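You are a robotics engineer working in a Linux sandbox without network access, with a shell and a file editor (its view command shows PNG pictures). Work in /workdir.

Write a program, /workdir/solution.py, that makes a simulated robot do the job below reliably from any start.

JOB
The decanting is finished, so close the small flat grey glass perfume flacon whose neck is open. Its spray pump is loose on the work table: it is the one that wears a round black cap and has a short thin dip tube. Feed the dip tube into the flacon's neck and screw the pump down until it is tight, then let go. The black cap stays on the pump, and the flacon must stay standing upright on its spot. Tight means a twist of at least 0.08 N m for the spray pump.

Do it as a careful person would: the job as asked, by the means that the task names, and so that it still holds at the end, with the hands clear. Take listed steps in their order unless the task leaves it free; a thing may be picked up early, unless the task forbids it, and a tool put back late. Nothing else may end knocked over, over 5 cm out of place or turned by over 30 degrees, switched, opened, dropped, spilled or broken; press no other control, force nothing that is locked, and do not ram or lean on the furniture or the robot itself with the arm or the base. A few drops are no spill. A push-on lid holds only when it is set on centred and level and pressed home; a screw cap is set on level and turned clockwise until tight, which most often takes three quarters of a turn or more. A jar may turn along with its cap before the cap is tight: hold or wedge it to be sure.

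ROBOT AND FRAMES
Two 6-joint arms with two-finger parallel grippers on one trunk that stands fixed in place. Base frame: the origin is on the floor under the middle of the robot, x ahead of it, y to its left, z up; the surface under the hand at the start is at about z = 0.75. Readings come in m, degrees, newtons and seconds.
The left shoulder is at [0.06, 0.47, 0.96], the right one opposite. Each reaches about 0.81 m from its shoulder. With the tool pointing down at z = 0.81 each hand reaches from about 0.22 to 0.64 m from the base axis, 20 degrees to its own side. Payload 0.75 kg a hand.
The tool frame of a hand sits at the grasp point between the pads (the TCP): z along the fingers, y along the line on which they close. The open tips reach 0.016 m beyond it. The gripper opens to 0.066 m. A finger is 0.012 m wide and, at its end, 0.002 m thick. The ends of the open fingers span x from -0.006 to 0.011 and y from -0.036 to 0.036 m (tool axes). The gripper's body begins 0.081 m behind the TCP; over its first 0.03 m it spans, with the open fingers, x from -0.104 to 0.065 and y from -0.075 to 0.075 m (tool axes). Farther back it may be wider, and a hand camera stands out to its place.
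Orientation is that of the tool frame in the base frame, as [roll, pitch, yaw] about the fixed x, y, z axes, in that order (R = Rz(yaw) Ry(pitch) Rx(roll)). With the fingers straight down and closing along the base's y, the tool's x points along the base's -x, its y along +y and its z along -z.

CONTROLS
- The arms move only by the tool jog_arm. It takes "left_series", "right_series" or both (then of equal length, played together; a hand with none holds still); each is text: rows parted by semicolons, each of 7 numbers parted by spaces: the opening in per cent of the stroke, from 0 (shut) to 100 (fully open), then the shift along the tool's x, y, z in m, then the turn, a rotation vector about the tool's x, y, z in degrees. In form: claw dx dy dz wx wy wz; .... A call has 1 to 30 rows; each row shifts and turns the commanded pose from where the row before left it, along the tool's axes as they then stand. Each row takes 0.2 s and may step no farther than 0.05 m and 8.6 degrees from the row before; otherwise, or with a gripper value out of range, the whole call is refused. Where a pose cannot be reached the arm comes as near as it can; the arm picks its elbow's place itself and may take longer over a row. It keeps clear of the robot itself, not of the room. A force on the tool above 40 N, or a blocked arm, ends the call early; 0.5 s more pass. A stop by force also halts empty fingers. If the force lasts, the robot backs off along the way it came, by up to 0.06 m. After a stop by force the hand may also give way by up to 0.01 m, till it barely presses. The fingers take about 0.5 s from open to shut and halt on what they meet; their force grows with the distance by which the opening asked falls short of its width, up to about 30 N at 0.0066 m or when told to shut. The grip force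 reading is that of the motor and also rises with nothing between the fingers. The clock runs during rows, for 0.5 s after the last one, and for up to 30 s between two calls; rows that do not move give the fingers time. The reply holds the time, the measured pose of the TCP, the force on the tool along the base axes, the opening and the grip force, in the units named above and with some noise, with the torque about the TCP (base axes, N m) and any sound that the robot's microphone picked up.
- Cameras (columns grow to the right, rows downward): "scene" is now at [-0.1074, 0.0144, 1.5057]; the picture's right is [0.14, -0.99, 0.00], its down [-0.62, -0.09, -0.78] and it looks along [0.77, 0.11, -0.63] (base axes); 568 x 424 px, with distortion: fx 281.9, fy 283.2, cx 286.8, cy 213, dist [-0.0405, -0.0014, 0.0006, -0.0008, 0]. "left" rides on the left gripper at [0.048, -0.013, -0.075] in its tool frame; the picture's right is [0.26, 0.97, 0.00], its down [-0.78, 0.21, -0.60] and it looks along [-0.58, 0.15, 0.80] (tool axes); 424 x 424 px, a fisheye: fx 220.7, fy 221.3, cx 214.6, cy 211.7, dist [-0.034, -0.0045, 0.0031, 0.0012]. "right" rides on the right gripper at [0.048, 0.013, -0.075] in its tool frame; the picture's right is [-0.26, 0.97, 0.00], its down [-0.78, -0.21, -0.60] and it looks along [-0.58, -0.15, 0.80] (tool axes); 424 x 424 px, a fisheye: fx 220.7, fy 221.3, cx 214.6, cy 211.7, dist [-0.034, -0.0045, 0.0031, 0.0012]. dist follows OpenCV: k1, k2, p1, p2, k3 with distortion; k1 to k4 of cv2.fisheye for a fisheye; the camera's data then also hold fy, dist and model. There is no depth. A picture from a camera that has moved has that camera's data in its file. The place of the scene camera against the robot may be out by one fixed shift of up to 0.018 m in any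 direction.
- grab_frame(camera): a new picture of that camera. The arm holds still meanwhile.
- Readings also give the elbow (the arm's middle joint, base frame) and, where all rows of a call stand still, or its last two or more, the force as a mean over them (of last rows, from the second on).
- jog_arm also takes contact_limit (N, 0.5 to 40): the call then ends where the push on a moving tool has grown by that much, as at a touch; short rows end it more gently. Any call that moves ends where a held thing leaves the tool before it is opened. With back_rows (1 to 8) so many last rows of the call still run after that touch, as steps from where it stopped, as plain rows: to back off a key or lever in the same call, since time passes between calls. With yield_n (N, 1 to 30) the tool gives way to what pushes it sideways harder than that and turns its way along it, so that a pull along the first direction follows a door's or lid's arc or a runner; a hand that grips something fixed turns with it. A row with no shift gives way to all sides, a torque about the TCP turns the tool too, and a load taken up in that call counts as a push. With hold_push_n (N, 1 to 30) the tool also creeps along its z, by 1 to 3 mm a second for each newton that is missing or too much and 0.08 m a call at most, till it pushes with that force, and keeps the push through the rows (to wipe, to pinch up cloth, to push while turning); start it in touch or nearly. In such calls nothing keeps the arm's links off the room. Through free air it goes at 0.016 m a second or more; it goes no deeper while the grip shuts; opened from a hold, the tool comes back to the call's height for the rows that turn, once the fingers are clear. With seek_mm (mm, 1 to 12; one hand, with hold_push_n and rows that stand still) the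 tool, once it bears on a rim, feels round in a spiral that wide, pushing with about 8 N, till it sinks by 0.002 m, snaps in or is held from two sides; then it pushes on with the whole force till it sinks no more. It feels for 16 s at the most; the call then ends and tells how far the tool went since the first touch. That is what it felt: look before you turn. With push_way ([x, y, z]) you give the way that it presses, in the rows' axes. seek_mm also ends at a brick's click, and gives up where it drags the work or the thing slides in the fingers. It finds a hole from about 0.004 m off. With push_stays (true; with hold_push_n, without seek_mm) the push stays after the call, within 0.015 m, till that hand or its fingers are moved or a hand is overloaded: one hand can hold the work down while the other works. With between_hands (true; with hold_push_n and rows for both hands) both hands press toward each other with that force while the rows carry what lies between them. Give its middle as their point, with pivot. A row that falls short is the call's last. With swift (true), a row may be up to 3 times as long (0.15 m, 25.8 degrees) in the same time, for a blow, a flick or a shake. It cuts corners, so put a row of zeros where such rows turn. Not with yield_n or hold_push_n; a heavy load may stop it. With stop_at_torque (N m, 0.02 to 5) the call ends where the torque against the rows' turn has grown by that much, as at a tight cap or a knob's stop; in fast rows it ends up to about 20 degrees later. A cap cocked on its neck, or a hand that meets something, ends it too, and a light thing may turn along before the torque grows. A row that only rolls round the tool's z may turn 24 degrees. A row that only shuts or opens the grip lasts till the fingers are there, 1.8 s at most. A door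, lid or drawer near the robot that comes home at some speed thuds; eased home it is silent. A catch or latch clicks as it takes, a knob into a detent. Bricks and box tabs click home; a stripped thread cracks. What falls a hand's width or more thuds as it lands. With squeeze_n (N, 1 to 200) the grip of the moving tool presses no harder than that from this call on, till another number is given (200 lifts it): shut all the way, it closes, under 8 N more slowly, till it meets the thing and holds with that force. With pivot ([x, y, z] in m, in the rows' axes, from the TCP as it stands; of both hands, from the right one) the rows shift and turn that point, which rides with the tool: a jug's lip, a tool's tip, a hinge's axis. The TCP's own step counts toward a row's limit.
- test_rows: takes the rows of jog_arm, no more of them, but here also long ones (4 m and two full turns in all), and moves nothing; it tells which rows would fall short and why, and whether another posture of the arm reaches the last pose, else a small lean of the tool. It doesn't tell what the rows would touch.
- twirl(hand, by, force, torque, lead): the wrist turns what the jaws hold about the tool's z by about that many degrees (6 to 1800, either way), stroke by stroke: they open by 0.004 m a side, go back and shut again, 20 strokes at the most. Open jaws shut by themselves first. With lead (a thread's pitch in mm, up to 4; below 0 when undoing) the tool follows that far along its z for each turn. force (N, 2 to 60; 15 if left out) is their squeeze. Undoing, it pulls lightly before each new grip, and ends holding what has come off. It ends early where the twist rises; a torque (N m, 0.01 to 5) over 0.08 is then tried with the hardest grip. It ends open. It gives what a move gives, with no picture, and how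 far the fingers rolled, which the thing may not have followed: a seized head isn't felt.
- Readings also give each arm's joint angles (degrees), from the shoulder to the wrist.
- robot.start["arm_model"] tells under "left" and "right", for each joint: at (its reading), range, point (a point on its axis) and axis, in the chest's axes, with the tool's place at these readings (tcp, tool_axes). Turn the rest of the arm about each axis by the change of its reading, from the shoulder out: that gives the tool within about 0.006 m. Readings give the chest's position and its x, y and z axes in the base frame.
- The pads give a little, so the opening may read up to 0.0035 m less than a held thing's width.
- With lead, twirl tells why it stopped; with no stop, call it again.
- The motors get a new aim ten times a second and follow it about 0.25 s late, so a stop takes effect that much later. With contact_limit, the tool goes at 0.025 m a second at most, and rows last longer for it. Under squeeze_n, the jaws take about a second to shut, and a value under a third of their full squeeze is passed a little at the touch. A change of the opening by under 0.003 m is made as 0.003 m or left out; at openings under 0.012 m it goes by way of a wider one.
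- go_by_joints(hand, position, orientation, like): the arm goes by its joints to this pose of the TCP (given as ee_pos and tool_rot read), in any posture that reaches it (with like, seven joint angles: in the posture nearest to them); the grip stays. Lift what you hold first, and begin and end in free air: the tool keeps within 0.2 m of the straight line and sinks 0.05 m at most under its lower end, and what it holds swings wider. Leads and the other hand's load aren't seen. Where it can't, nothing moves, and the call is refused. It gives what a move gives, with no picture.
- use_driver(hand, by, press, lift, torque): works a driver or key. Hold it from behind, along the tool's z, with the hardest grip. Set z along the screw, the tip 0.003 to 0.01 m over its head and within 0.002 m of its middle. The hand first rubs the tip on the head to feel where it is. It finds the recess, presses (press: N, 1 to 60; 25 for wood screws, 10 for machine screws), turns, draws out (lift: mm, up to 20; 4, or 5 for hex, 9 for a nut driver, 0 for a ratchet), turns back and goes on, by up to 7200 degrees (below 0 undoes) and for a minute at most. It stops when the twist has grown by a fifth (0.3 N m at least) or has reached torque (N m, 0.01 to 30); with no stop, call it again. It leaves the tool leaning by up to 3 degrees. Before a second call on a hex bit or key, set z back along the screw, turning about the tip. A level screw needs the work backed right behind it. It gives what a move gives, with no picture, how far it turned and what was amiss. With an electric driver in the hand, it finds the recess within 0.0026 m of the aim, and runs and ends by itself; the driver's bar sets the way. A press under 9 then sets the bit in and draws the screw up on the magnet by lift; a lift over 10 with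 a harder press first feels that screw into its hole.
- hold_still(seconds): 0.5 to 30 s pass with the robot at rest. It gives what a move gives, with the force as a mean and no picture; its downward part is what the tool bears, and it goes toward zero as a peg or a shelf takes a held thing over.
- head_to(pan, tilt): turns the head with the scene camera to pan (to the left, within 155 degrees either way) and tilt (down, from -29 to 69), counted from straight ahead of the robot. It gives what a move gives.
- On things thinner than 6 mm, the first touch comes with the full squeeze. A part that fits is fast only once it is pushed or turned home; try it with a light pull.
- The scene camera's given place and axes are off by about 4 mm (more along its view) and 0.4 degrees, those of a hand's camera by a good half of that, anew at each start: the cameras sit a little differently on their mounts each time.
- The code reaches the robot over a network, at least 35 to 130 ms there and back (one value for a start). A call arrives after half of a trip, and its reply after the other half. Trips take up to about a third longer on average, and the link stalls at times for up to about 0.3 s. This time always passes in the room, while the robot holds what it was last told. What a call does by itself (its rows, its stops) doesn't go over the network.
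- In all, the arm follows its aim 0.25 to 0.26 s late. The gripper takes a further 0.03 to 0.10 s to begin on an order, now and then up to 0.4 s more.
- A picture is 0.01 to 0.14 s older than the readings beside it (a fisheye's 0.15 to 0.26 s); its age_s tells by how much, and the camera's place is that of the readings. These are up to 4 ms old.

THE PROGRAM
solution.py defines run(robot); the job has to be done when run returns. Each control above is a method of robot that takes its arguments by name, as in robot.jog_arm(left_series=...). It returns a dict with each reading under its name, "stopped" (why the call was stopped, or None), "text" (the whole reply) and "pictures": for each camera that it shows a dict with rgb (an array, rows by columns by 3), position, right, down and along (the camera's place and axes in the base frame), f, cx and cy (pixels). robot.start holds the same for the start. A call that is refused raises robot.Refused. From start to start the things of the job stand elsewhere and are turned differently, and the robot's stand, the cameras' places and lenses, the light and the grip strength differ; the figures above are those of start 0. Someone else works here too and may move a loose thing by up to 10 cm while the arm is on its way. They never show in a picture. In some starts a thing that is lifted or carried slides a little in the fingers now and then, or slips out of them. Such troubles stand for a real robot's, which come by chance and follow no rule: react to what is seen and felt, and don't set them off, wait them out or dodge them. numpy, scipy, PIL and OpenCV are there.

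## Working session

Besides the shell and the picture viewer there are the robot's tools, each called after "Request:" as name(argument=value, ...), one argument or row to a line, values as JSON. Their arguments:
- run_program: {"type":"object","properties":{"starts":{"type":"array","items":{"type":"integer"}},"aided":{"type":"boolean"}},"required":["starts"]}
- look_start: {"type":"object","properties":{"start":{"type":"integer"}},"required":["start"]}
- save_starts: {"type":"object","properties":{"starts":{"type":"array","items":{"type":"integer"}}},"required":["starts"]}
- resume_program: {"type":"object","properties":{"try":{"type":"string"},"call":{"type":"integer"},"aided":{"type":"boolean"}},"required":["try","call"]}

Start 0 reads:
time: 0.0
left_ee_pos: [0.3417, 0.0937, 1.0466]
left_tool_rot: [179.5, -0.4, 179.9]
left_ft_force: [0.2, 0.3, 0.5]
left_ft_torque: [0.03, 0.05, -0.01]
left_gripper_width: 0.066
left_grip_force: 0.1
left_joint angles: [53.2, 23.6, 0.0, 59.7, 0.0, 97.5, 53.1]
left_elbow: [0.165, 0.33, 1.2111]
right_ee_pos: [0.3258, -0.1381, 1.0549]
right_tool_rot: [-179.5, -0.4, -179.9]
right_ft_force: [0.0, -0.4, 0.2]
right_ft_torque: [-0.06, 0.01, 0.01]
right_gripper_width: 0.066
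right_grip_force: 0.0
right_joint angles: [51.3, 13.5, 0.0, 73.3, 0.1, 93.9, 51.2]
right_elbow: [0.14, -0.3698, 1.238]
chest position: [0.0, -0.0001, 0.96]
chest axes: [[1.0, 0.0, 0.0], [0.0, 1.0, 0.0], [0.0, 0.0, 1.0]]
head pan, tilt: [8.2, 39.0]
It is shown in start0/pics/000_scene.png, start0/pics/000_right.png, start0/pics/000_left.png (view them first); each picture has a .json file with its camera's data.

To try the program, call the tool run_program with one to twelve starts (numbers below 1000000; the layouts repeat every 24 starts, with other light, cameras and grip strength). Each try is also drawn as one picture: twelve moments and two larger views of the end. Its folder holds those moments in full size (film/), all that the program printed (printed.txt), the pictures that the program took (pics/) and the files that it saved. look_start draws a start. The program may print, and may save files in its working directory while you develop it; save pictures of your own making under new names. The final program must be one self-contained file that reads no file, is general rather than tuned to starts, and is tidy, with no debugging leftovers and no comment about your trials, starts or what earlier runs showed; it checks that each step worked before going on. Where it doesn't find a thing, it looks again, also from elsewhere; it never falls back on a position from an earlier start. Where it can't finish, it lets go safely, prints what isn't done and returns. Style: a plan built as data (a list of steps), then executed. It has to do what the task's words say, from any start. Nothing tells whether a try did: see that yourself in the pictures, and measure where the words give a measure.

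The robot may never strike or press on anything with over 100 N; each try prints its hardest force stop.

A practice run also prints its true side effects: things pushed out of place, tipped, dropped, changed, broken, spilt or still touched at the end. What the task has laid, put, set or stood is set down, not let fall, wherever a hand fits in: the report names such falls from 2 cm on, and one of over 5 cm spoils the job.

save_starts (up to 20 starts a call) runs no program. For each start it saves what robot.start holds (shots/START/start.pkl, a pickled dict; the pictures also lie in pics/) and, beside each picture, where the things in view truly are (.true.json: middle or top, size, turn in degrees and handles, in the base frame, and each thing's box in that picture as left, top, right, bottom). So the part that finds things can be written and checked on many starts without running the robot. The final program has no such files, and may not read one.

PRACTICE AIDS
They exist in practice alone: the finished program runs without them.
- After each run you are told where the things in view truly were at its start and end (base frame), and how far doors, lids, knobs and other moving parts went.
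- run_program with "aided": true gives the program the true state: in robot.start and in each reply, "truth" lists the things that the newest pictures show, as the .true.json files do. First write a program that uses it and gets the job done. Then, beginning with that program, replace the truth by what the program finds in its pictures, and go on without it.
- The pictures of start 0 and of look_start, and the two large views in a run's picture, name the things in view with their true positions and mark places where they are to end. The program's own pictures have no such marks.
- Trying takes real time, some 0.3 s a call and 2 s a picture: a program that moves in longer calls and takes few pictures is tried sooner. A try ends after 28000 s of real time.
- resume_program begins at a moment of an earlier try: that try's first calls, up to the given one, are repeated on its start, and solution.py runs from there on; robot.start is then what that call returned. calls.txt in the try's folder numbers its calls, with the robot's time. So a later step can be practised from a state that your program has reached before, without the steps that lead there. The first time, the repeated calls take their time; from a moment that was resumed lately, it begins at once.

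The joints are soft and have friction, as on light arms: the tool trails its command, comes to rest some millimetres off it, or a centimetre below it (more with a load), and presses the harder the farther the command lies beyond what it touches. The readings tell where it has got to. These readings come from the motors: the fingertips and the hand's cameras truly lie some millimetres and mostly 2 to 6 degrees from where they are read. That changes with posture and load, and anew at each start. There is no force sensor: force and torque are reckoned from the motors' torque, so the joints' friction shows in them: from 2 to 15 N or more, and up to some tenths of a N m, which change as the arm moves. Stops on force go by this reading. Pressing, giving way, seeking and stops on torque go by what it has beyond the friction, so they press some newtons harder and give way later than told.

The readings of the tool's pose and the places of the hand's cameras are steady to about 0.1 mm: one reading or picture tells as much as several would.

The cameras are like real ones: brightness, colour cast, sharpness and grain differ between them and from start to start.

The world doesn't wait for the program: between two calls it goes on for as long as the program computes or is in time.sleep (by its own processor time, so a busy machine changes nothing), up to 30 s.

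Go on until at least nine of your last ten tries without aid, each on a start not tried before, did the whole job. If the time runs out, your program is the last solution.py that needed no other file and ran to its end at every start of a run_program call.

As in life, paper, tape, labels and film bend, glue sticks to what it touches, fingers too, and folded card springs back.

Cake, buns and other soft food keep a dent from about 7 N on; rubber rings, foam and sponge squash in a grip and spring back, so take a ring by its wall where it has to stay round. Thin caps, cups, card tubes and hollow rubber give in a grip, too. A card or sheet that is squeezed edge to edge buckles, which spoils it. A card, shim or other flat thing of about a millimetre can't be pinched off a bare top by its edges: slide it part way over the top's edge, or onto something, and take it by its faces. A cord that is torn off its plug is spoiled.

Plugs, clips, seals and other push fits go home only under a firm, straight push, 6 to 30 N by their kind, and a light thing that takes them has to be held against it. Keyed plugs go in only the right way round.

```bash
cd /workdir; ls -laR . | head -50; cat start0/pics/*.json; nproc; free -g; python3 -c "import cv2, scipy, numpy; print(cv2.__version__, scipy.__version__, numpy.__version__)"; python3 --version
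```

```text
.:
total 16
drwxr-xr-x  4 agent agent 4096 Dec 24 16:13 .
drwxr-xr-x 22 root  root  4096 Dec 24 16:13 ..
drwxr-xr-x  2 agent agent 4096 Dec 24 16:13 pics
drwxr-xr-x  3 agent agent 4096 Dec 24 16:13 start0

./pics:
total 8
drwxr-xr-x 2 agent agent 4096 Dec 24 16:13 .
drwxr-xr-x 4 agent agent 4096 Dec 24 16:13 ..

./start0:
total 12
drwxr-xr-x 3 agent agent 4096 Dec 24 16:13 .
drwxr-xr-x 4 agent agent 4096 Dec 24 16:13 ..
drwxr-xr-x 2 agent agent 4096 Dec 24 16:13 pics

./start0/pics:
total 856
drwxr-xr-x 2 agent agent   4096 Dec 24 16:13 .
drwxr-xr-x 3 agent agent   4096 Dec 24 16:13 ..
-rw-r--r-- 1 agent agent    272 Jan  1  1970 000_left.json
-rw-r--r-- 1 agent agent 234617 Jan  1  1970 000_left.png
-rw-r--r-- 1 agent agent    274 Jan  1  1970 000_right.json
-rw-r--r-- 1 agent agent 245979 Jan  1  1970 000_right.png
-rw-r--r-- 1 agent agent    279 Jan  1  1970 000_scene.json
-rw-r--r-- 1 agent agent 365282 Jan  1  1970 000_scene.png
{"position": [0.2946, 0.0804, 1.1211], "right": [-0.254, 0.9672, 0.0109], "down": [0.7812, 0.1985, 0.592], "along": [0.5703, 0.1588, -0.8059], "f": 220.7, "cx": 214.6, "cy": 211.7, "fy": 221.3, "dist": [-0.034, -0.0045, 0.0031, 0.0012], "model": "fisheye", "age_s": 0.194}{"position": [0.278, -0.125, 1.1298], "right": [0.2552, 0.9669, -0.0117], "down": [0.7812, -0.1991, 0.5916], "along": [0.5696, -0.1601, -0.8062], "f": 220.7, "cx": 214.6, "cy": 211.7, "fy": 221.3, "dist": [-0.034, -0.0045, 0.0031, 0.0012], "model": "fisheye", "age_s": 0.22}{"position": [-0.1074, 0.0144, 1.5057], "right": [0.1432, -0.9897, 0.0], "down": [-0.6231, -0.0902, -0.7769], "along": [0.7689, 0.1113, -0.6296], "f": 281.9, "cx": 286.8, "cy": 213.0, "fy": 283.2, "dist": [-0.0405, -0.0014, 0.0006, -0.0008, 0], "model": "radial", "age_s": 0.103}2
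               total        used        free      shared  buff/cache   available
Mem:               3           0           3           0           0           3
Swap:              0           0           0
4.12.0 1.16.1 2.3.5
Python 3.13.15
```

View /workdir/start0/pics/000_scene.png

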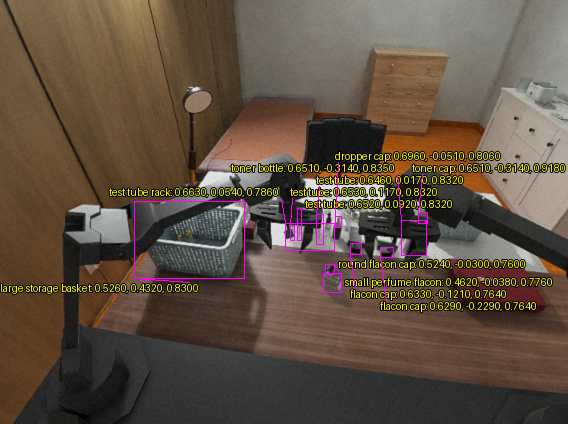

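View /workdir/start0/pics/000_right.png

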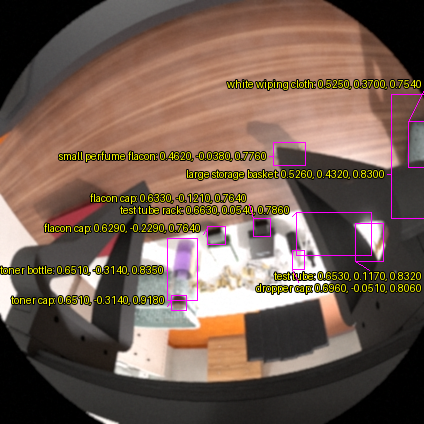

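View /workdir/start0/pics/000_left.png

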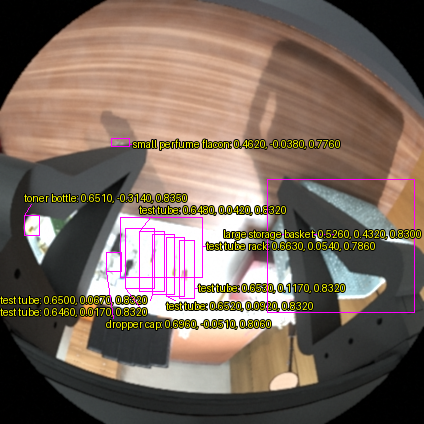

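Request:
save_starts(
  starts=[0,1,2,3,4,5,6,7,8,9,10,11],
)

```text
shots/0: start.pkl, pics/000_scene.true.json, pics/000_right.true.json, pics/000_left.true.json
shots/1: start.pkl, pics/000_scene.true.json, pics/000_right.true.json, pics/000_left.true.json
shots/2: start.pkl, pics/000_scene.true.json, pics/000_right.true.json, pics/000_left.true.json
shots/3: start.pkl, pics/000_scene.true.json, pics/000_right.true.json, pics/000_left.true.json
shots/4: start.pkl, pics/000_scene.true.json, pics/000_right.true.json, pics/000_left.true.json
shots/5: start.pkl, pics/000_scene.true.json, pics/000_right.true.json, pics/000_left.true.json
shots/6: start.pkl, pics/000_scene.true.json, pics/000_right.true.json, pics/000_left.true.json
shots/7: start.pkl, pics/000_scene.true.json, pics/000_right.true.json, pics/000_left.true.json
shots/8: start.pkl, pics/000_scene.true.json, pics/000_right.true.json, pics/000_left.true.json
shots/9: start.pkl, pics/000_scene.true.json, pics/000_right.true.json, pics/000_left.true.json
shots/10: start.pkl, pics/000_scene.true.json, pics/000_right.true.json, pics/000_left.true.json
shots/11: start.pkl, pics/000_scene.true.json, pics/000_right.true.json, pics/000_left.true.json
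```

```bash
cd /workdir; ls -R shots/0; python3 -c "
import json,pickle
for t in json.load(open('shots/0/pics/000_scene.true.json')): print(t)
s=pickle.load(open('shots/0/start.pkl','rb'))
for k,v in s.items():
    if k=='pictures':
        for c,p in v.items(): print(c,{a:(b if a!='rgb' else b.shape) for a,b in p.items()})
    else: print(k,v)
"
```

```text
shots/0:
pics
start.pkl

shots/0/pics:
000_left.json
000_left.png
000_left.true.json
000_right.json
000_right.png
000_right.true.json
000_scene.json
000_scene.png
000_scene.true.json
time_s
things
stopped None
text time: 0.0
left_ee_pos: [0.3417, 0.0937, 1.0466]
left_tool_rot: [179.5, -0.4, 179.9]
left_ft_force: [0.2, 0.3, 0.5]
left_ft_torque: [0.03, 0.05, -0.01]
left_gripper_width: 0.066
left_grip_force: 0.1
left_joint angles: [53.2, 23.6, 0.0, 59.7, 0.0, 97.5, 53.1]
left_elbow: [0.165, 0.33, 1.2111]
right_ee_pos: [0.3258, -0.1381, 1.0549]
right_tool_rot: [-179.5, -0.4, -179.9]
right_ft_force: [0.0, -0.4, 0.2]
right_ft_torque: [-0.06, 0.01, 0.01]
right_gripper_width: 0.066
right_grip_force: 0.0
right_joint angles: [51.3, 13.5, 0.0, 73.3, 0.1, 93.9, 51.2]
right_elbow: [0.14, -0.3698, 1.238]
chest position: [0.0, -0.0001, 0.96]
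chest axes: [[1.0, 0.0, 0.0], [0.0, 1.0, 0.0], [0.0, 0.0, 1.0]]
head pan, tilt: [8.2, 39.0]
time 0.0
left_ee_pos [0.3417, 0.0937, 1.0466]
left_tool_rot [179.5, -0.4, 179.9]
left_ft_force [0.2, 0.3, 0.5]
left_ft_torque [0.03, 0.05, -0.01]
left_gripper_width 0.066
left_grip_force 0.1
left_joint angles [53.2, 23.6, 0.0, 59.7, 0.0, 97.5, 53.1]
left_elbow [0.165, 0.33, 1.2111]
right_ee_pos [0.3258, -0.1381, 1.0549]
right_tool_rot [-179.5, -0.4, -179.9]
right_ft_force [0.0, -0.4, 0.2]
right_ft_torque [-0.06, 0.01, 0.01]
right_gripper_width 0.066
right_grip_force 0.0
right_joint angles [51.3, 13.5, 0.0, 73.3, 0.1, 93.9, 51.2]
right_elbow [0.14, -0.3698, 1.238]
chest position [0.0, -0.0001, 0.96]
chest axes [[1.0, 0.0, 0.0], [0.0, 1.0, 0.0], [0.0, 0.0, 1.0]]
head pan, tilt [8.2, 39.0]
scene {'position': array([-0.1074,  0.0144,  1.5057]), 'right': array([ 0.1432, -0.9897,  0.    ]), 'down': array([-0.6231, -0.0902, -0.7769]), 'along': array([ 0.7689,  0.1113, -0.6296]), 'f': 281.9, 'cx': 286.8, 'cy': 213.0, 'fy': 283.2, 'dist': array([-0.0405, -0.0014,  0.0006, -0.0008,  0.    ]), 'model': 'radial', 'age_s': 0.103, 'rgb': (424, 568, 3)}
right {'position': array([ 0.278 , -0.125 ,  1.1298]), 'right': array([ 0.2552,  0.9669, -0.0117]), 'down': array([ 0.7812, -0.1991,  0.5916]), 'along': array([ 0.5696, -0.1601, -0.8062]), 'f': 220.7, 'cx': 214.6, 'cy': 211.7, 'fy': 221.3, 'dist': array([-0.034 , -0.0045,  0.0031,  0.0012]), 'model': 'fisheye', 'age_s': 0.22, 'rgb': (424, 424, 3)}
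left {'position': array([0.2946, 0.0804, 1.1211]), 'right': array([-0.254 ,  0.9672,  0.0109]), 'down': array([0.7812, 0.1985, 0.592 ]), 'along': array([ 0.5703,  0.1588, -0.8059]), 'f': 220.7, 'cx': 214.6, 'cy': 211.7, 'fy': 221.3, 'dist': array([-0.034 , -0.0045,  0.0031,  0.0012]), 'model': 'fisheye', 'age_s': 0.194, 'rgb': (424, 424, 3)}
arm_model {'left': {'at': [53.17, 23.58, 0.0, 59.67, 0.04, 97.47, 53.07], 'range': [[-175.0, 175.0], [-104.0, 70.0], [0.0, 0.0], [2.0, 178.0], [-175.0, 175.0], [-105.0, 126.0], [-175.0, 175.0]], 'point': [[0.06, 0.47, -0.048], [0.06, 0.47, 0.0], [0.06, 0.47, 0.0], [0.1646, 0.3303, 0.2511], [0.2837, 0.1713, 0.2747], [0.3432, 0.0918, 0.2864], [0.3424, 0.0928, 0.1817]], 'axis': [[0.0, 0.0, -1.0], [0.8004, 0.5994, 0.0], [0.0, 0.0, 0.0], [0.8004, 0.5994, 0.0], [-0.5953, 0.7949, -0.1176], [0.8005, 0.5994, -0.0006], [0.0079, -0.0096, 0.9999]], 'slides': [False, False, False, False, False, False, False], 'tcp': [0.3417, 0.0937, 0.0867], 'tool_axes': [[-1.0, 0.001, 0.0071], [0.0011, 1.0, 0.0096], [-0.0071, 0.0096, -0.9999]]}, 'right': {'at': [51.29, 13.51, 0.0, 73.3, 0.07, 93.89, 51.18], 'range': [[-175.0, 175.0], [-104.0, 70.0], [0.0, 0.0], [2.0, 178.0], [-175.0, 175.0], [-105.0, 126.0], [-175.0, 175.0]], 'point': [[0.06, -0.47, -0.0481], [0.06, -0.47, 0.0], [0.06, -0.47, 0.0], [0.14, -0.3701, 0.2778], [0.2649, -0.2143, 0.2889], [0.3274, -0.1364, 0.2945], [0.3265, -0.1373, 0.1898]], 'axis': [[0.0, 0.0, 1.0], [-0.7803, 0.6254, 0.0], [0.0, 0.0, 0.0], [-0.7803, 0.6254, 0.0], [0.6244, 0.7791, 0.0557], [-0.7804, 0.6253, 0.0012], [-0.0086, -0.0088, -0.9999]], 'slides': [False, False, False, False, False, False, False], 'tcp': [0.3257, -0.1382, 0.0948], 'tool_axes': [[-1.0, -0.0012, 0.0078], [-0.0013, 1.0, -0.0088], [-0.0078, -0.0088, -0.9999]]}}
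```

```bash
cd /workdir; python3 -c "
import json,pickle
for t in json.load(open('shots/0/pics/000_scene.true.json'))['things']: print(t)
for i in range(12):
    print(i)
    seen={}
    for c in ['scene','left','right']:
        for t in json.load(open(f'shots/{i}/pics/000_{c}.true.json'))['things']:
            if 'perfume' in t['name'] or 'round' in t['name'] or 'pump' in t['name']: print('  ',c,t)
"
```

```text
{'name': 'small perfume flacon', 'centre': [0.462, -0.038, 0.776], 'size': [0.054, 0.023, 0.052], 'yaw': -108.0, 'tilt': 0, 'foot_top_z': [0.75, 0.802], 'box': [323, 273, 341, 292]}
{'name': 'round flacon cap', 'centre': [0.524, -0.03, 0.76], 'size': [0.022, 0.022, 0.028], 'yaw': -114.0, 'tilt': 90, 'foot_top_z': [0.747, 0.774], 'box': [325, 264, 334, 274]}
{'name': 'test tube', 'centre': [0.65, 0.067, 0.832], 'size': [0.015, 0.015, 0.15], 'yaw': 90.0, 'tilt': 0, 'foot_top_z': [0.757, 0.907]}
{'name': 'test tube', 'centre': [0.652, 0.092, 0.832], 'size': [0.015, 0.015, 0.15], 'yaw': 90.0, 'tilt': 0, 'foot_top_z': [0.757, 0.907], 'box': [297, 208, 301, 240]}
{'name': 'test tube', 'centre': [0.648, 0.042, 0.832], 'size': [0.015, 0.015, 0.15], 'yaw': 90.0, 'tilt': 0, 'foot_top_z': [0.757, 0.907]}
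{'name': 'test tube', 'centre': [0.653, 0.117, 0.832], 'size': [0.015, 0.015, 0.15], 'yaw': 90.0, 'tilt': 0, 'foot_top_z': [0.757, 0.907], 'box': [290, 225, 294, 240]}
{'name': 'test tube', 'centre': [0.646, 0.017, 0.832], 'size': [0.015, 0.015, 0.15], 'yaw': 90.0, 'tilt': 0, 'foot_top_z': [0.757, 0.907], 'box': [316, 214, 323, 244]}
{'name': 'toner cap', 'centre': [0.651, -0.314, 0.918], 'size': [0.028, 0.028, 0.022], 'yaw': 178.0, 'tilt': 0, 'foot_top_z': [0.907, 0.929], 'box': [418, 212, 427, 223]}
{'name': 'test tube rack', 'centre': [0.663, 0.054, 0.786], 'size': [0.169, 0.07, 0.072], 'yaw': 86.0, 'tilt': 0, 'foot_top_z': [0.75, 0.822], 'box': [285, 223, 334, 250]}
{'name': 'flacon cap', 'centre': [0.633, -0.121, 0.764], 'size': [0.033, 0.023, 0.029], 'yaw': 84.0, 'tilt': 90, 'foot_top_z': [0.753, 0.776], 'box': [350, 243, 361, 254]}
{'name': 'flacon cap', 'centre': [0.629, -0.229, 0.764], 'size': [0.038, 0.023, 0.029], 'yaw': 93.0, 'tilt': 90, 'foot_top_z': [0.753, 0.776], 'box': [380, 247, 393, 257]}
{'name': 'toner bottle', 'centre': [0.651, -0.314, 0.835], 'size': [0.049, 0.049, 0.17], 'yaw': 178.0, 'tilt': 0, 'foot_top_z': [0.75, 0.92], 'box': [401, 220, 426, 255]}
{'name': 'white wiping cloth', 'centre': [0.525, 0.37, 0.754], 'corners': [[0.462, 0.427, 0.754], [0.48, 0.298, 0.755], [0.588, 0.313, 0.754], [0.571, 0.442, 0.754]], 'top_z': 0.755, 'own_corners': [[0.588, 0.313, 0.754], [0.571, 0.442, 0.754], [0.462, 0.427, 0.754], [0.48, 0.298, 0.755]], 'lies_open': 1.0}
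{'name': 'dropper cap', 'centre': [0.696, -0.051, 0.806], 'size': [0.021, 0.021, 0.096], 'yaw': 125.0, 'tilt': 0, 'foot_top_z': [0.758, 0.854], 'box': [335, 216, 341, 227]}
{'name': 'large storage basket', 'centre': [0.526, 0.432, 0.83], 'size': [0.31, 0.2, 0.16], 'yaw': 89.0, 'tilt': 0, 'foot_top_z': [0.75, 0.91], 'box': [134, 201, 244, 278]}
0
   scene {'name': 'small perfume flacon', 'centre': [0.462, -0.038, 0.776], 'size': [0.054, 0.023, 0.052], 'yaw': -108.0, 'tilt': 0, 'foot_top_z': [0.75, 0.802], 'box': [323, 273, 341, 292]}
   scene {'name': 'round flacon cap', 'centre': [0.524, -0.03, 0.76], 'size': [0.022, 0.022, 0.028], 'yaw': -114.0, 'tilt': 90, 'foot_top_z': [0.747, 0.774], 'box': [325, 264, 334, 274]}
   left {'name': 'small perfume flacon', 'centre': [0.462, -0.038, 0.776], 'size': [0.054, 0.023, 0.052], 'yaw': -108.0, 'tilt': 0, 'foot_top_z': [0.75, 0.802], 'box': [111, 138, 129, 146]}
   left {'name': 'round flacon cap', 'centre': [0.524, -0.03, 0.76], 'size': [0.022, 0.022, 0.028], 'yaw': -114.0, 'tilt': 90, 'foot_top_z': [0.747, 0.774]}
   right {'name': 'small perfume flacon', 'centre': [0.462, -0.038, 0.776], 'size': [0.054, 0.023, 0.052], 'yaw': -108.0, 'tilt': 0, 'foot_top_z': [0.75, 0.802], 'box': [273, 142, 305, 165]}
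   right {'name': 'round flacon cap', 'centre': [0.524, -0.03, 0.76], 'size': [0.022, 0.022, 0.028], 'yaw': -114.0, 'tilt': 90, 'foot_top_z': [0.747, 0.774]}
1
   scene {'name': 'small perfume flacon', 'centre': [0.37, -0.11, 0.776], 'size': [0.054, 0.023, 0.052], 'yaw': -68.0, 'tilt': 0, 'foot_top_z': [0.75, 0.802], 'box': [297, 149, 316, 169]}
   scene {'name': 'round flacon cap', 'centre': [0.474, 0.02, 0.76], 'size': [0.022, 0.022, 0.028], 'yaw': -114.0, 'tilt': 90, 'foot_top_z': [0.747, 0.774], 'box': [259, 133, 267, 144]}
   left {'name': 'small perfume flacon', 'centre': [0.37, -0.11, 0.776], 'size': [0.054, 0.023, 0.052], 'yaw': -68.0, 'tilt': 0, 'foot_top_z': [0.75, 0.802], 'box': [73, 125, 110, 153]}
   left {'name': 'round flacon cap', 'centre': [0.474, 0.02, 0.76], 'size': [0.022, 0.022, 0.028], 'yaw': -114.0, 'tilt': 90, 'foot_top_z': [0.747, 0.774], 'box': [147, 182, 162, 199]}
   right {'name': 'small perfume flacon', 'centre': [0.37, -0.11, 0.776], 'size': [0.054, 0.023, 0.052], 'yaw': -68.0, 'tilt': 0, 'foot_top_z': [0.75, 0.802], 'box': [236, 119, 272, 152]}
   right {'name': 'round flacon cap', 'centre': [0.474, 0.02, 0.76], 'size': [0.022, 0.022, 0.028], 'yaw': -114.0, 'tilt': 90, 'foot_top_z': [0.747, 0.774]}
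2
   scene {'name': 'small perfume flacon', 'centre': [0.291, -0.074, 0.776], 'size': [0.054, 0.023, 0.052], 'yaw': -40.0, 'tilt': 0, 'foot_top_z': [0.75, 0.802], 'box': [321, 188, 341, 211]}
   scene {'name': 'round flacon cap', 'centre': [0.474, 0.02, 0.76], 'size': [0.022, 0.022, 0.028], 'yaw': -114.0, 'tilt': 90, 'foot_top_z': [0.747, 0.774], 'box': [296, 143, 307, 154]}
   left {'name': 'small perfume flacon', 'centre': [0.291, -0.074, 0.776], 'size': [0.054, 0.023, 0.052], 'yaw': -40.0, 'tilt': 0, 'foot_top_z': [0.75, 0.802], 'box': [76, 33, 132, 81]}
   left {'name': 'round flacon cap', 'centre': [0.474, 0.02, 0.76], 'size': [0.022, 0.022, 0.028], 'yaw': -114.0, 'tilt': 90, 'foot_top_z': [0.747, 0.774], 'box': [139, 169, 152, 187]}
   right {'name': 'small perfume flacon', 'centre': [0.291, -0.074, 0.776], 'size': [0.054, 0.023, 0.052], 'yaw': -40.0, 'tilt': 0, 'foot_top_z': [0.75, 0.802], 'box': [234, 80, 266, 117]}
   right {'name': 'round flacon cap', 'centre': [0.474, 0.02, 0.76], 'size': [0.022, 0.022, 0.028], 'yaw': -114.0, 'tilt': 90, 'foot_top_z': [0.747, 0.774]}
3
   scene {'name': 'small perfume flacon', 'centre': [0.439, 0.066, 0.776], 'size': [0.054, 0.023, 0.052], 'yaw': -93.0, 'tilt': 0, 'foot_top_z': [0.75, 0.802], 'box': [223, 174, 242, 190]}
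   scene {'name': 'round flacon cap', 'centre': [0.481, 0.058, 0.76], 'size': [0.022, 0.022, 0.028], 'yaw': -164.0, 'tilt': 90, 'foot_top_z': [0.747, 0.774], 'box': [230, 169, 241, 175]}
   left {'name': 'small perfume flacon', 'centre': [0.439, 0.066, 0.776], 'size': [0.054, 0.023, 0.052], 'yaw': -93.0, 'tilt': 0, 'foot_top_z': [0.75, 0.802], 'box': [87, 119, 131, 154]}
   left {'name': 'round flacon cap', 'centre': [0.481, 0.058, 0.76], 'size': [0.022, 0.022, 0.028], 'yaw': -164.0, 'tilt': 90, 'foot_top_z': [0.747, 0.774], 'box': [98, 149, 118, 159]}
   right {'name': 'small perfume flacon', 'centre': [0.439, 0.066, 0.776], 'size': [0.054, 0.023, 0.052], 'yaw': -93.0, 'tilt': 0, 'foot_top_z': [0.75, 0.802], 'box': [315, 134, 354, 151]}
   right {'name': 'round flacon cap', 'centre': [0.481, 0.058, 0.76], 'size': [0.022, 0.022, 0.028], 'yaw': -164.0, 'tilt': 90, 'foot_top_z': [0.747, 0.774]}
4
   scene {'name': 'small perfume flacon', 'centre': [0.444, 0.059, 0.776], 'size': [0.054, 0.023, 0.052], 'yaw': 131.0, 'tilt': 0, 'foot_top_z': [0.75, 0.802], 'box': [324, 204, 345, 223]}
   scene {'name': 'spray pump', 'centre': [0.501, 0.08, 0.76], 'size': [0.013, 0.013, 0.044], 'yaw': -114.0, 'tilt': 90, 'foot_top_z': [0.752, 0.769]}
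   scene {'name': 'round flacon cap', 'centre': [0.524, 0.07, 0.76], 'size': [0.022, 0.022, 0.028], 'yaw': -114.0, 'tilt': 90, 'foot_top_z': [0.747, 0.774], 'box': [330, 190, 340, 201]}
   left {'name': 'small perfume flacon', 'centre': [0.444, 0.059, 0.776], 'size': [0.054, 0.023, 0.052], 'yaw': 131.0, 'tilt': 0, 'foot_top_z': [0.75, 0.802], 'box': [36, 77, 76, 116]}
   left {'name': 'spray pump', 'centre': [0.501, 0.08, 0.76], 'size': [0.013, 0.013, 0.044], 'yaw': -114.0, 'tilt': 90, 'foot_top_z': [0.752, 0.769], 'box': [60, 114, 70, 132]}
   left {'name': 'round flacon cap', 'centre': [0.524, 0.07, 0.76], 'size': [0.022, 0.022, 0.028], 'yaw': -114.0, 'tilt': 90, 'foot_top_z': [0.747, 0.774], 'box': [55, 124, 70, 145]}
   right {'name': 'small perfume flacon', 'centre': [0.444, 0.059, 0.776], 'size': [0.054, 0.023, 0.052], 'yaw': 131.0, 'tilt': 0, 'foot_top_z': [0.75, 0.802], 'box': [298, 137, 336, 166]}
   right {'name': 'spray pump', 'centre': [0.501, 0.08, 0.76], 'size': [0.013, 0.013, 0.044], 'yaw': -114.0, 'tilt': 90, 'foot_top_z': [0.752, 0.769]}
   right {'name': 'round flacon cap', 'centre': [0.524, 0.07, 0.76], 'size': [0.022, 0.022, 0.028], 'yaw': -114.0, 'tilt': 90, 'foot_top_z': [0.747, 0.774]}
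5
   scene {'name': 'small perfume flacon', 'centre': [0.419, -0.123, 0.776], 'size': [0.054, 0.023, 0.052], 'yaw': -173.0, 'tilt': 0, 'foot_top_z': [0.75, 0.802], 'box': [310, 260, 323, 284]}
   scene {'name': 'round flacon cap', 'centre': [0.524, -0.03, 0.76], 'size': [0.022, 0.022, 0.028], 'yaw': -114.0, 'tilt': 90, 'foot_top_z': [0.747, 0.774], 'box': [278, 243, 287, 254]}
   left {'name': 'small perfume flacon', 'centre': [0.419, -0.123, 0.776], 'size': [0.054, 0.023, 0.052], 'yaw': -173.0, 'tilt': 0, 'foot_top_z': [0.75, 0.802], 'box': [48, 97, 87, 147]}
   left {'name': 'round flacon cap', 'centre': [0.524, -0.03, 0.76], 'size': [0.022, 0.022, 0.028], 'yaw': -114.0, 'tilt': 90, 'foot_top_z': [0.747, 0.774]}
   right {'name': 'small perfume flacon', 'centre': [0.419, -0.123, 0.776], 'size': [0.054, 0.023, 0.052], 'yaw': -173.0, 'tilt': 0, 'foot_top_z': [0.75, 0.802], 'box': [276, 109, 304, 149]}
   right {'name': 'round flacon cap', 'centre': [0.524, -0.03, 0.76], 'size': [0.022, 0.022, 0.028], 'yaw': -114.0, 'tilt': 90, 'foot_top_z': [0.747, 0.774]}
6
   scene {'name': 'small perfume flacon', 'centre': [0.457, 0.043, 0.776], 'size': [0.054, 0.023, 0.052], 'yaw': -78.0, 'tilt': 0, 'foot_top_z': [0.75, 0.802], 'box': [266, 226, 282, 239]}
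   scene {'name': 'round flacon cap', 'centre': [0.495, 0.095, 0.76], 'size': [0.022, 0.022, 0.028], 'yaw': 66.0, 'tilt': 90, 'foot_top_z': [0.747, 0.774], 'box': [256, 222, 264, 231]}
   left {'name': 'small perfume flacon', 'centre': [0.457, 0.043, 0.776], 'size': [0.054, 0.023, 0.052], 'yaw': -78.0, 'tilt': 0, 'foot_top_z': [0.75, 0.802], 'box': [89, 123, 130, 149]}
   left {'name': 'round flacon cap', 'centre': [0.495, 0.095, 0.76], 'size': [0.022, 0.022, 0.028], 'yaw': 66.0, 'tilt': 90, 'foot_top_z': [0.747, 0.774]}
   right {'name': 'small perfume flacon', 'centre': [0.457, 0.043, 0.776], 'size': [0.054, 0.023, 0.052], 'yaw': -78.0, 'tilt': 0, 'foot_top_z': [0.75, 0.802]}
   right {'name': 'round flacon cap', 'centre': [0.495, 0.095, 0.76], 'size': [0.022, 0.022, 0.028], 'yaw': 66.0, 'tilt': 90, 'foot_top_z': [0.747, 0.774]}
7
   scene {'name': 'small perfume flacon', 'centre': [0.559, -0.114, 0.776], 'size': [0.054, 0.023, 0.052], 'yaw': -80.0, 'tilt': 0, 'foot_top_z': [0.75, 0.802], 'box': [328, 234, 347, 248]}
   scene {'name': 'round flacon cap', 'centre': [0.524, 0.02, 0.76], 'size': [0.022, 0.022, 0.028], 'yaw': -114.0, 'tilt': 90, 'foot_top_z': [0.747, 0.774], 'box': [291, 244, 301, 254]}
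   left {'name': 'small perfume flacon', 'centre': [0.559, -0.114, 0.776], 'size': [0.054, 0.023, 0.052], 'yaw': -80.0, 'tilt': 0, 'foot_top_z': [0.75, 0.802]}
   left {'name': 'round flacon cap', 'centre': [0.524, 0.02, 0.76], 'size': [0.022, 0.022, 0.028], 'yaw': -114.0, 'tilt': 90, 'foot_top_z': [0.747, 0.774]}
   right {'name': 'small perfume flacon', 'centre': [0.559, -0.114, 0.776], 'size': [0.054, 0.023, 0.052], 'yaw': -80.0, 'tilt': 0, 'foot_top_z': [0.75, 0.802]}
   right {'name': 'round flacon cap', 'centre': [0.524, 0.02, 0.76], 'size': [0.022, 0.022, 0.028], 'yaw': -114.0, 'tilt': 90, 'foot_top_z': [0.747, 0.774]}
8
   scene {'name': 'small perfume flacon', 'centre': [0.387, -0.036, 0.776], 'size': [0.054, 0.023, 0.052], 'yaw': -102.0, 'tilt': 0, 'foot_top_z': [0.75, 0.802], 'box': [251, 218, 272, 233]}
   scene {'name': 'round flacon cap', 'centre': [0.474, 0.02, 0.76], 'size': [0.022, 0.022, 0.028], 'yaw': -114.0, 'tilt': 90, 'foot_top_z': [0.747, 0.774], 'box': [235, 203, 244, 214]}
   scene {'name': 'green perfume flacon', 'centre': [0.631, -0.176, 0.764], 'size': [0.058, 0.029, 0.09], 'yaw': 93.0, 'tilt': 90, 'foot_top_z': [0.75, 0.779], 'box': [281, 151, 303, 175]}
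   left {'name': 'small perfume flacon', 'centre': [0.387, -0.036, 0.776], 'size': [0.054, 0.023, 0.052], 'yaw': -102.0, 'tilt': 0, 'foot_top_z': [0.75, 0.802], 'box': [81, 109, 121, 141]}
   left {'name': 'round flacon cap', 'centre': [0.474, 0.02, 0.76], 'size': [0.022, 0.022, 0.028], 'yaw': -114.0, 'tilt': 90, 'foot_top_z': [0.747, 0.774]}
   left {'name': 'green perfume flacon', 'centre': [0.631, -0.176, 0.764], 'size': [0.058, 0.029, 0.09], 'yaw': 93.0, 'tilt': 90, 'foot_top_z': [0.75, 0.779], 'box': [54, 212, 71, 230]}
   right {'name': 'small perfume flacon', 'centre': [0.387, -0.036, 0.776], 'size': [0.054, 0.023, 0.052], 'yaw': -102.0, 'tilt': 0, 'foot_top_z': [0.75, 0.802], 'box': [293, 92, 342, 118]}
   right {'name': 'round flacon cap', 'centre': [0.474, 0.02, 0.76], 'size': [0.022, 0.022, 0.028], 'yaw': -114.0, 'tilt': 90, 'foot_top_z': [0.747, 0.774], 'box': [334, 140, 353, 158]}
   right {'name': 'green perfume flacon', 'centre': [0.631, -0.176, 0.764], 'size': [0.058, 0.029, 0.09], 'yaw': 93.0, 'tilt': 90, 'foot_top_z': [0.75, 0.779], 'box': [228, 220, 265, 262]}
9
   scene {'name': 'small perfume flacon', 'centre': [0.336, -0.07, 0.776], 'size': [0.054, 0.023, 0.052], 'yaw': -104.0, 'tilt': 0, 'foot_top_z': [0.75, 0.802], 'box': [357, 192, 382, 213]}
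   scene {'name': 'round flacon cap', 'centre': [0.474, 0.02, 0.76], 'size': [0.022, 0.022, 0.028], 'yaw': -114.0, 'tilt': 90, 'foot_top_z': [0.747, 0.774], 'box': [342, 155, 352, 166]}
   scene {'name': 'green perfume flacon', 'centre': [0.631, -0.176, 0.764], 'size': [0.058, 0.029, 0.09], 'yaw': 93.0, 'tilt': 90, 'foot_top_z': [0.75, 0.779], 'box': [405, 125, 426, 150]}
   scene {'name': 'black perfume flacon', 'centre': [0.636, -0.077, 0.764], 'size': [0.065, 0.029, 0.094], 'yaw': 84.0, 'tilt': 90, 'foot_top_z': [0.75, 0.779], 'box': [372, 116, 399, 143]}
   left {'name': 'small perfume flacon', 'centre': [0.336, -0.07, 0.776], 'size': [0.054, 0.023, 0.052], 'yaw': -104.0, 'tilt': 0, 'foot_top_z': [0.75, 0.802], 'box': [66, 80, 109, 114]}
   left {'name': 'round flacon cap', 'centre': [0.474, 0.02, 0.76], 'size': [0.022, 0.022, 0.028], 'yaw': -114.0, 'tilt': 90, 'foot_top_z': [0.747, 0.774]}
   left {'name': 'green perfume flacon', 'centre': [0.631, -0.176, 0.764], 'size': [0.058, 0.029, 0.09], 'yaw': 93.0, 'tilt': 90, 'foot_top_z': [0.75, 0.779], 'box': [55, 215, 72, 230]}
   left {'name': 'black perfume flacon', 'centre': [0.636, -0.077, 0.764], 'size': [0.065, 0.029, 0.094], 'yaw': 84.0, 'tilt': 90, 'foot_top_z': [0.75, 0.779]}
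   right {'name': 'small perfume flacon', 'centre': [0.336, -0.07, 0.776], 'size': [0.054, 0.023, 0.052], 'yaw': -104.0, 'tilt': 0, 'foot_top_z': [0.75, 0.802], 'box': [251, 57, 306, 85]}
   right {'name': 'round flacon cap', 'centre': [0.474, 0.02, 0.76], 'size': [0.022, 0.022, 0.028], 'yaw': -114.0, 'tilt': 90, 'foot_top_z': [0.747, 0.774], 'box': [333, 138, 353, 160]}
   right {'name': 'green perfume flacon', 'centre': [0.631, -0.176, 0.764], 'size': [0.058, 0.029, 0.09], 'yaw': 93.0, 'tilt': 90, 'foot_top_z': [0.75, 0.779], 'box': [230, 231, 272, 277]}
   right {'name': 'black perfume flacon', 'centre': [0.636, -0.077, 0.764], 'size': [0.065, 0.029, 0.094], 'yaw': 84.0, 'tilt': 90, 'foot_top_z': [0.75, 0.779], 'box': [282, 223, 318, 265]}
10
   scene {'name': 'small perfume flacon', 'centre': [0.441, -0.063, 0.776], 'size': [0.054, 0.023, 0.052], 'yaw': -121.0, 'tilt': 0, 'foot_top_z': [0.75, 0.802], 'box': [254, 243, 270, 259]}
   scene {'name': 'round flacon cap', 'centre': [0.474, 0.02, 0.76], 'size': [0.022, 0.022, 0.028], 'yaw': -114.0, 'tilt': 90, 'foot_top_z': [0.747, 0.774], 'box': [234, 245, 242, 255]}
   scene {'name': 'green perfume flacon', 'centre': [0.631, -0.176, 0.764], 'size': [0.058, 0.029, 0.09], 'yaw': 93.0, 'tilt': 90, 'foot_top_z': [0.75, 0.779], 'box': [278, 208, 290, 220]}
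   scene {'name': 'black perfume flacon', 'centre': [0.636, -0.077, 0.764], 'size': [0.065, 0.029, 0.094], 'yaw': 84.0, 'tilt': 90, 'foot_top_z': [0.75, 0.779], 'box': [250, 204, 266, 223]}
   left {'name': 'small perfume flacon', 'centre': [0.441, -0.063, 0.776], 'size': [0.054, 0.023, 0.052], 'yaw': -121.0, 'tilt': 0, 'foot_top_z': [0.75, 0.802]}
   left {'name': 'round flacon cap', 'centre': [0.474, 0.02, 0.76], 'size': [0.022, 0.022, 0.028], 'yaw': -114.0, 'tilt': 90, 'foot_top_z': [0.747, 0.774], 'box': [161, 183, 176, 199]}
   left {'name': 'green perfume flacon', 'centre': [0.631, -0.176, 0.764], 'size': [0.058, 0.029, 0.09], 'yaw': 93.0, 'tilt': 90, 'foot_top_z': [0.75, 0.779]}
   left {'name': 'black perfume flacon', 'centre': [0.636, -0.077, 0.764], 'size': [0.065, 0.029, 0.094], 'yaw': 84.0, 'tilt': 90, 'foot_top_z': [0.75, 0.779], 'box': [114, 228, 142, 259]}
   right {'name': 'small perfume flacon', 'centre': [0.441, -0.063, 0.776], 'size': [0.054, 0.023, 0.052], 'yaw': -121.0, 'tilt': 0, 'foot_top_z': [0.75, 0.802], 'box': [267, 155, 300, 186]}
   right {'name': 'round flacon cap', 'centre': [0.474, 0.02, 0.76], 'size': [0.022, 0.022, 0.028], 'yaw': -114.0, 'tilt': 90, 'foot_top_z': [0.747, 0.774]}
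   right {'name': 'green perfume flacon', 'centre': [0.631, -0.176, 0.764], 'size': [0.058, 0.029, 0.09], 'yaw': 93.0, 'tilt': 90, 'foot_top_z': [0.75, 0.779], 'box': [225, 246, 263, 284]}
   right {'name': 'black perfume flacon', 'centre': [0.636, -0.077, 0.764], 'size': [0.065, 0.029, 0.094], 'yaw': 84.0, 'tilt': 90, 'foot_top_z': [0.75, 0.779], 'box': [273, 235, 308, 276]}
11
   scene {'name': 'small perfume flacon', 'centre': [0.309, -0.068, 0.776], 'size': [0.054, 0.023, 0.052], 'yaw': -147.0, 'tilt': 0, 'foot_top_z': [0.75, 0.802], 'box': [257, 197, 275, 217]}
   scene {'name': 'round flacon cap', 'centre': [0.474, -0.03, 0.76], 'size': [0.022, 0.022, 0.028], 'yaw': -114.0, 'tilt': 90, 'foot_top_z': [0.747, 0.774], 'box': [241, 167, 249, 177]}
   scene {'name': 'green perfume flacon', 'centre': [0.631, -0.226, 0.764], 'size': [0.058, 0.029, 0.09], 'yaw': 93.0, 'tilt': 90, 'foot_top_z': [0.75, 0.779], 'box': [283, 117, 298, 139]}
   scene {'name': 'black perfume flacon', 'centre': [0.636, -0.127, 0.764], 'size': [0.065, 0.029, 0.094], 'yaw': 84.0, 'tilt': 90, 'foot_top_z': [0.75, 0.779], 'box': [252, 121, 272, 143]}
   left {'name': 'small perfume flacon', 'centre': [0.309, -0.068, 0.776], 'size': [0.054, 0.023, 0.052], 'yaw': -147.0, 'tilt': 0, 'foot_top_z': [0.75, 0.802], 'box': [92, 82, 133, 122]}
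   left {'name': 'round flacon cap', 'centre': [0.474, -0.03, 0.76], 'size': [0.022, 0.022, 0.028], 'yaw': -114.0, 'tilt': 90, 'foot_top_z': [0.747, 0.774]}
   left {'name': 'green perfume flacon', 'centre': [0.631, -0.226, 0.764], 'size': [0.058, 0.029, 0.09], 'yaw': 93.0, 'tilt': 90, 'foot_top_z': [0.75, 0.779]}
   left {'name': 'black perfume flacon', 'centre': [0.636, -0.127, 0.764], 'size': [0.065, 0.029, 0.094], 'yaw': 84.0, 'tilt': 90, 'foot_top_z': [0.75, 0.779]}
   right {'name': 'small perfume flacon', 'centre': [0.309, -0.068, 0.776], 'size': [0.054, 0.023, 0.052], 'yaw': -147.0, 'tilt': 0, 'foot_top_z': [0.75, 0.802], 'box': [253, 28, 307, 76]}
   right {'name': 'round flacon cap', 'centre': [0.474, -0.03, 0.76], 'size': [0.022, 0.022, 0.028], 'yaw': -114.0, 'tilt': 90, 'foot_top_z': [0.747, 0.774]}
   right {'name': 'green perfume flacon', 'centre': [0.631, -0.226, 0.764], 'size': [0.058, 0.029, 0.09], 'yaw': 93.0, 'tilt': 90, 'foot_top_z': [0.75, 0.779], 'box': [197, 237, 239, 280]}
   right {'name': 'black perfume flacon', 'centre': [0.636, -0.127, 0.764], 'size': [0.065, 0.029, 0.094], 'yaw': 84.0, 'tilt': 90, 'foot_top_z': [0.75, 0.779], 'box': [250, 227, 288, 273]}
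```

Request:
save_starts(
  starts=[12,13,14,15,16,17,18,19,20,21,22,23],
)

```text
shots/12: start.pkl, pics/000_scene.true.json, pics/000_right.true.json, pics/000_left.true.json
shots/13: start.pkl, pics/000_scene.true.json, pics/000_right.true.json, pics/000_left.true.json
shots/14: start.pkl, pics/000_scene.true.json, pics/000_right.true.json, pics/000_left.true.json
shots/15: start.pkl, pics/000_scene.true.json, pics/000_right.true.json, pics/000_left.true.json
shots/16: start.pkl, pics/000_scene.true.json, pics/000_right.true.json, pics/000_left.true.json
shots/17: start.pkl, pics/000_scene.true.json, pics/000_right.true.json, pics/000_left.true.json
shots/18: start.pkl, pics/000_scene.true.json, pics/000_right.true.json, pics/000_left.true.json
shots/19: start.pkl, pics/000_scene.true.json, pics/000_right.true.json, pics/000_left.true.json
shots/20: start.pkl, pics/000_scene.true.json, pics/000_right.true.json, pics/000_left.true.json
shots/21: start.pkl, pics/000_scene.true.json, pics/000_right.true.json, pics/000_left.true.json
shots/22: start.pkl, pics/000_scene.true.json, pics/000_right.true.json, pics/000_left.true.json
shots/23: start.pkl, pics/000_scene.true.json, pics/000_right.true.json, pics/000_left.true.json
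```

```bash
cd /workdir; cat > tab.py <<'E'
import json,pickle,sys
for i in range(24):
    seen={}
    for c in ['scene','left','right']:
        for t in json.load(open(f'shots/{i}/pics/000_{c}.true.json'))['things']:
            seen[t['name']+str(t['centre'])]=t
    f=[t for t in seen.values() if t['name']=='small perfume flacon'][0]
    p=[t for t in seen.values() if t['name']=='round flacon cap']
    sp=[t for t in seen.values() if t['name']=='spray pump' and p and abs(t['centre'][0]-p[0]['centre'][0])<.03 and abs(t['centre'][1]-p[0]['centre'][1])<.03]
    s=pickle.load(open(f'shots/{i}/start.pkl','rb'))
    near=[(t['name'][:14],t['centre'][:2]) for t in seen.values() if t['centre'][0]<0.6 and abs(t['centre'][1])<0.3 and t is not f and t not in p and t not in sp]
    print(i,f['centre'][:2],f['yaw'],'|',[(q['centre'],q['yaw']) for q in p],[q['centre'] for q in sp],s['head pan, tilt'],near)
E
python3 tab.py
python3 -c "
from PIL import Image
W=Image.new('RGB',(568*3,424*2))
for k,i in enumerate([0,1,2,4,9,11]):
    W.paste(Image.open(f'shots/{i}/pics/000_scene.png'),(568*(k%3),424*(k//3)))
W.save('m.png')"
```

```text
0 [0.462, -0.038] -108.0 | [([0.524, -0.03, 0.76], -114.0)] [] [8.2, 39.0] []
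1 [0.37, -0.11] -68.0 | [([0.474, 0.02, 0.76], -114.0)] [] [-5.3, 65.1] [('test tube', [0.596, 0.067]), ('test tube', [0.598, 0.092]), ('flacon cap', [0.579, -0.179]), ('flacon cap', [0.583, -0.071])]
2 [0.291, -0.074] -40.0 | [([0.474, 0.02, 0.76], -114.0)] [] [6.6, 62.1] [('test tube', [0.598, 0.092]), ('test tube', [0.596, 0.067]), ('flacon cap', [0.583, -0.071])]
3 [0.439, 0.066] -93.0 | [([0.481, 0.058, 0.76], -164.0)] [] [-8.0, 58.2] [('test tube', [0.598, 0.142]), ('test tube', [0.596, 0.117]), ('flacon cap', [0.579, -0.129]), ('flacon cap', [0.583, -0.021])]
4 [0.444, 0.059] 131.0 | [([0.524, 0.07, 0.76], -114.0)] [[0.501, 0.08, 0.76]] [16.5, 52.1] []
5 [0.419, -0.123] -173.0 | [([0.524, -0.03, 0.76], -114.0)] [] [-3.9, 42.8] []
6 [0.457, 0.043] -78.0 | [([0.495, 0.095, 0.76], 66.0)] [] [-0.3, 47.0] [('test tube', [0.598, 0.142]), ('test tube', [0.596, 0.117]), ('flacon cap', [0.583, -0.021])]
7 [0.559, -0.114] -80.0 | [([0.524, 0.02, 0.76], -114.0)] [] [5.0, 42.5] []
8 [0.387, -0.036] -102.0 | [([0.474, 0.02, 0.76], -114.0)] [] [-11.1, 51.8] [('flacon cap', [0.579, -0.179]), ('flacon cap', [0.583, -0.071]), ('test tube', [0.598, 0.092]), ('test tube', [0.596, 0.067])]
9 [0.336, -0.07] -104.0 | [([0.474, 0.02, 0.76], -114.0)] [] [17.7, 60.6] [('flacon cap', [0.579, -0.179]), ('flacon cap', [0.583, -0.071]), ('test tube', [0.596, 0.067])]
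10 [0.441, -0.063] -121.0 | [([0.474, 0.02, 0.76], -114.0)] [] [-13.4, 44.5] [('flacon cap', [0.579, -0.179]), ('flacon cap', [0.583, -0.071]), ('test tube', [0.596, 0.067]), ('test tube', [0.598, 0.092])]
11 [0.309, -0.068] -147.0 | [([0.474, -0.03, 0.76], -114.0)] [] [-15.3, 59.4] [('flacon cap', [0.579, -0.229]), ('flacon cap', [0.583, -0.121]), ('test tube', [0.596, 0.017]), ('test tube', [0.598, 0.042])]
12 [0.431, -0.113] -173.0 | [([0.474, 0.02, 0.76], -114.0)] [] [-24.4, 52.0] [('test tube', [0.596, 0.067]), ('test tube', [0.598, 0.092]), ('flacon cap', [0.583, -0.071]), ('flacon cap', [0.579, -0.179])]
13 [0.46, -0.119] 79.0 | [([0.474, 0.02, 0.76], -114.0)] [[0.451, 0.03, 0.76]] [-6.3, 48.2] [('test tube', [0.598, 0.092]), ('test tube', [0.596, 0.067]), ('flacon cap', [0.579, -0.179]), ('flacon cap', [0.583, -0.071])]
14 [0.43, -0.06] -81.0 | [([0.524, -0.03, 0.76], -114.0)] [] [8.1, 43.3] []
15 [0.306, -0.095] 145.0 | [([0.474, -0.03, 0.76], -114.0)] [] [5.5, 65.0] [('test tube', [0.596, 0.017]), ('test tube', [0.598, 0.042]), ('flacon cap', [0.583, -0.121]), ('flacon cap', [0.579, -0.229])]
16 [0.48, -0.025] -42.0 | [([0.474, 0.07, 0.76], -114.0)] [[0.451, 0.08, 0.76]] [6.0, 56.9] [('test tube', [0.598, 0.142]), ('test tube', [0.596, 0.117]), ('flacon cap', [0.579, -0.129]), ('flacon cap', [0.583, -0.021])]
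17 [0.343, 0.01] 51.0 | [([0.524, 0.02, 0.76], -114.0)] [] [-9.5, 51.6] []
18 [0.407, 0.001] 63.0 | [([0.474, 0.02, 0.76], -114.0)] [] [4.3, 43.6] [('test tube', [0.598, 0.092]), ('test tube', [0.596, 0.067]), ('flacon cap', [0.579, -0.179]), ('flacon cap', [0.583, -0.071])]
19 [0.409, -0.114] 80.0 | [([0.474, 0.02, 0.76], -114.0)] [] [-7.7, 63.7] [('test tube', [0.598, 0.092]), ('test tube', [0.596, 0.067]), ('flacon cap', [0.579, -0.179]), ('flacon cap', [0.583, -0.071])]
20 [0.494, -0.136] -18.0 | [([0.474, -0.03, 0.76], -114.0)] [] [11.1, 36.0] [('test tube', [0.598, 0.042]), ('test tube', [0.596, 0.017]), ('flacon cap', [0.579, -0.229]), ('flacon cap', [0.583, -0.121])]
21 [0.333, -0.023] -29.0 | [([0.474, 0.02, 0.76], -114.0)] [] [17.9, 45.7] [('test tube', [0.598, 0.092]), ('test tube', [0.596, 0.067]), ('flacon cap', [0.579, -0.179]), ('flacon cap', [0.583, -0.071])]
22 [0.34, 0.069] 49.0 | [([0.474, 0.02, 0.76], -114.0)] [] [6.1, 57.2] [('flacon cap', [0.583, -0.071]), ('flacon cap', [0.579, -0.179]), ('test tube', [0.596, 0.067]), ('test tube', [0.598, 0.092])]
23 [0.512, 0.004] -107.0 | [([0.474, 0.07, 0.76], -114.0)] [[0.451, 0.08, 0.76]] [25.6, 55.6] [('flacon cap', [0.579, -0.129]), ('flacon cap', [0.583, -0.021]), ('test tube', [0.596, 0.117]), ('test tube', [0.598, 0.142])]
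```

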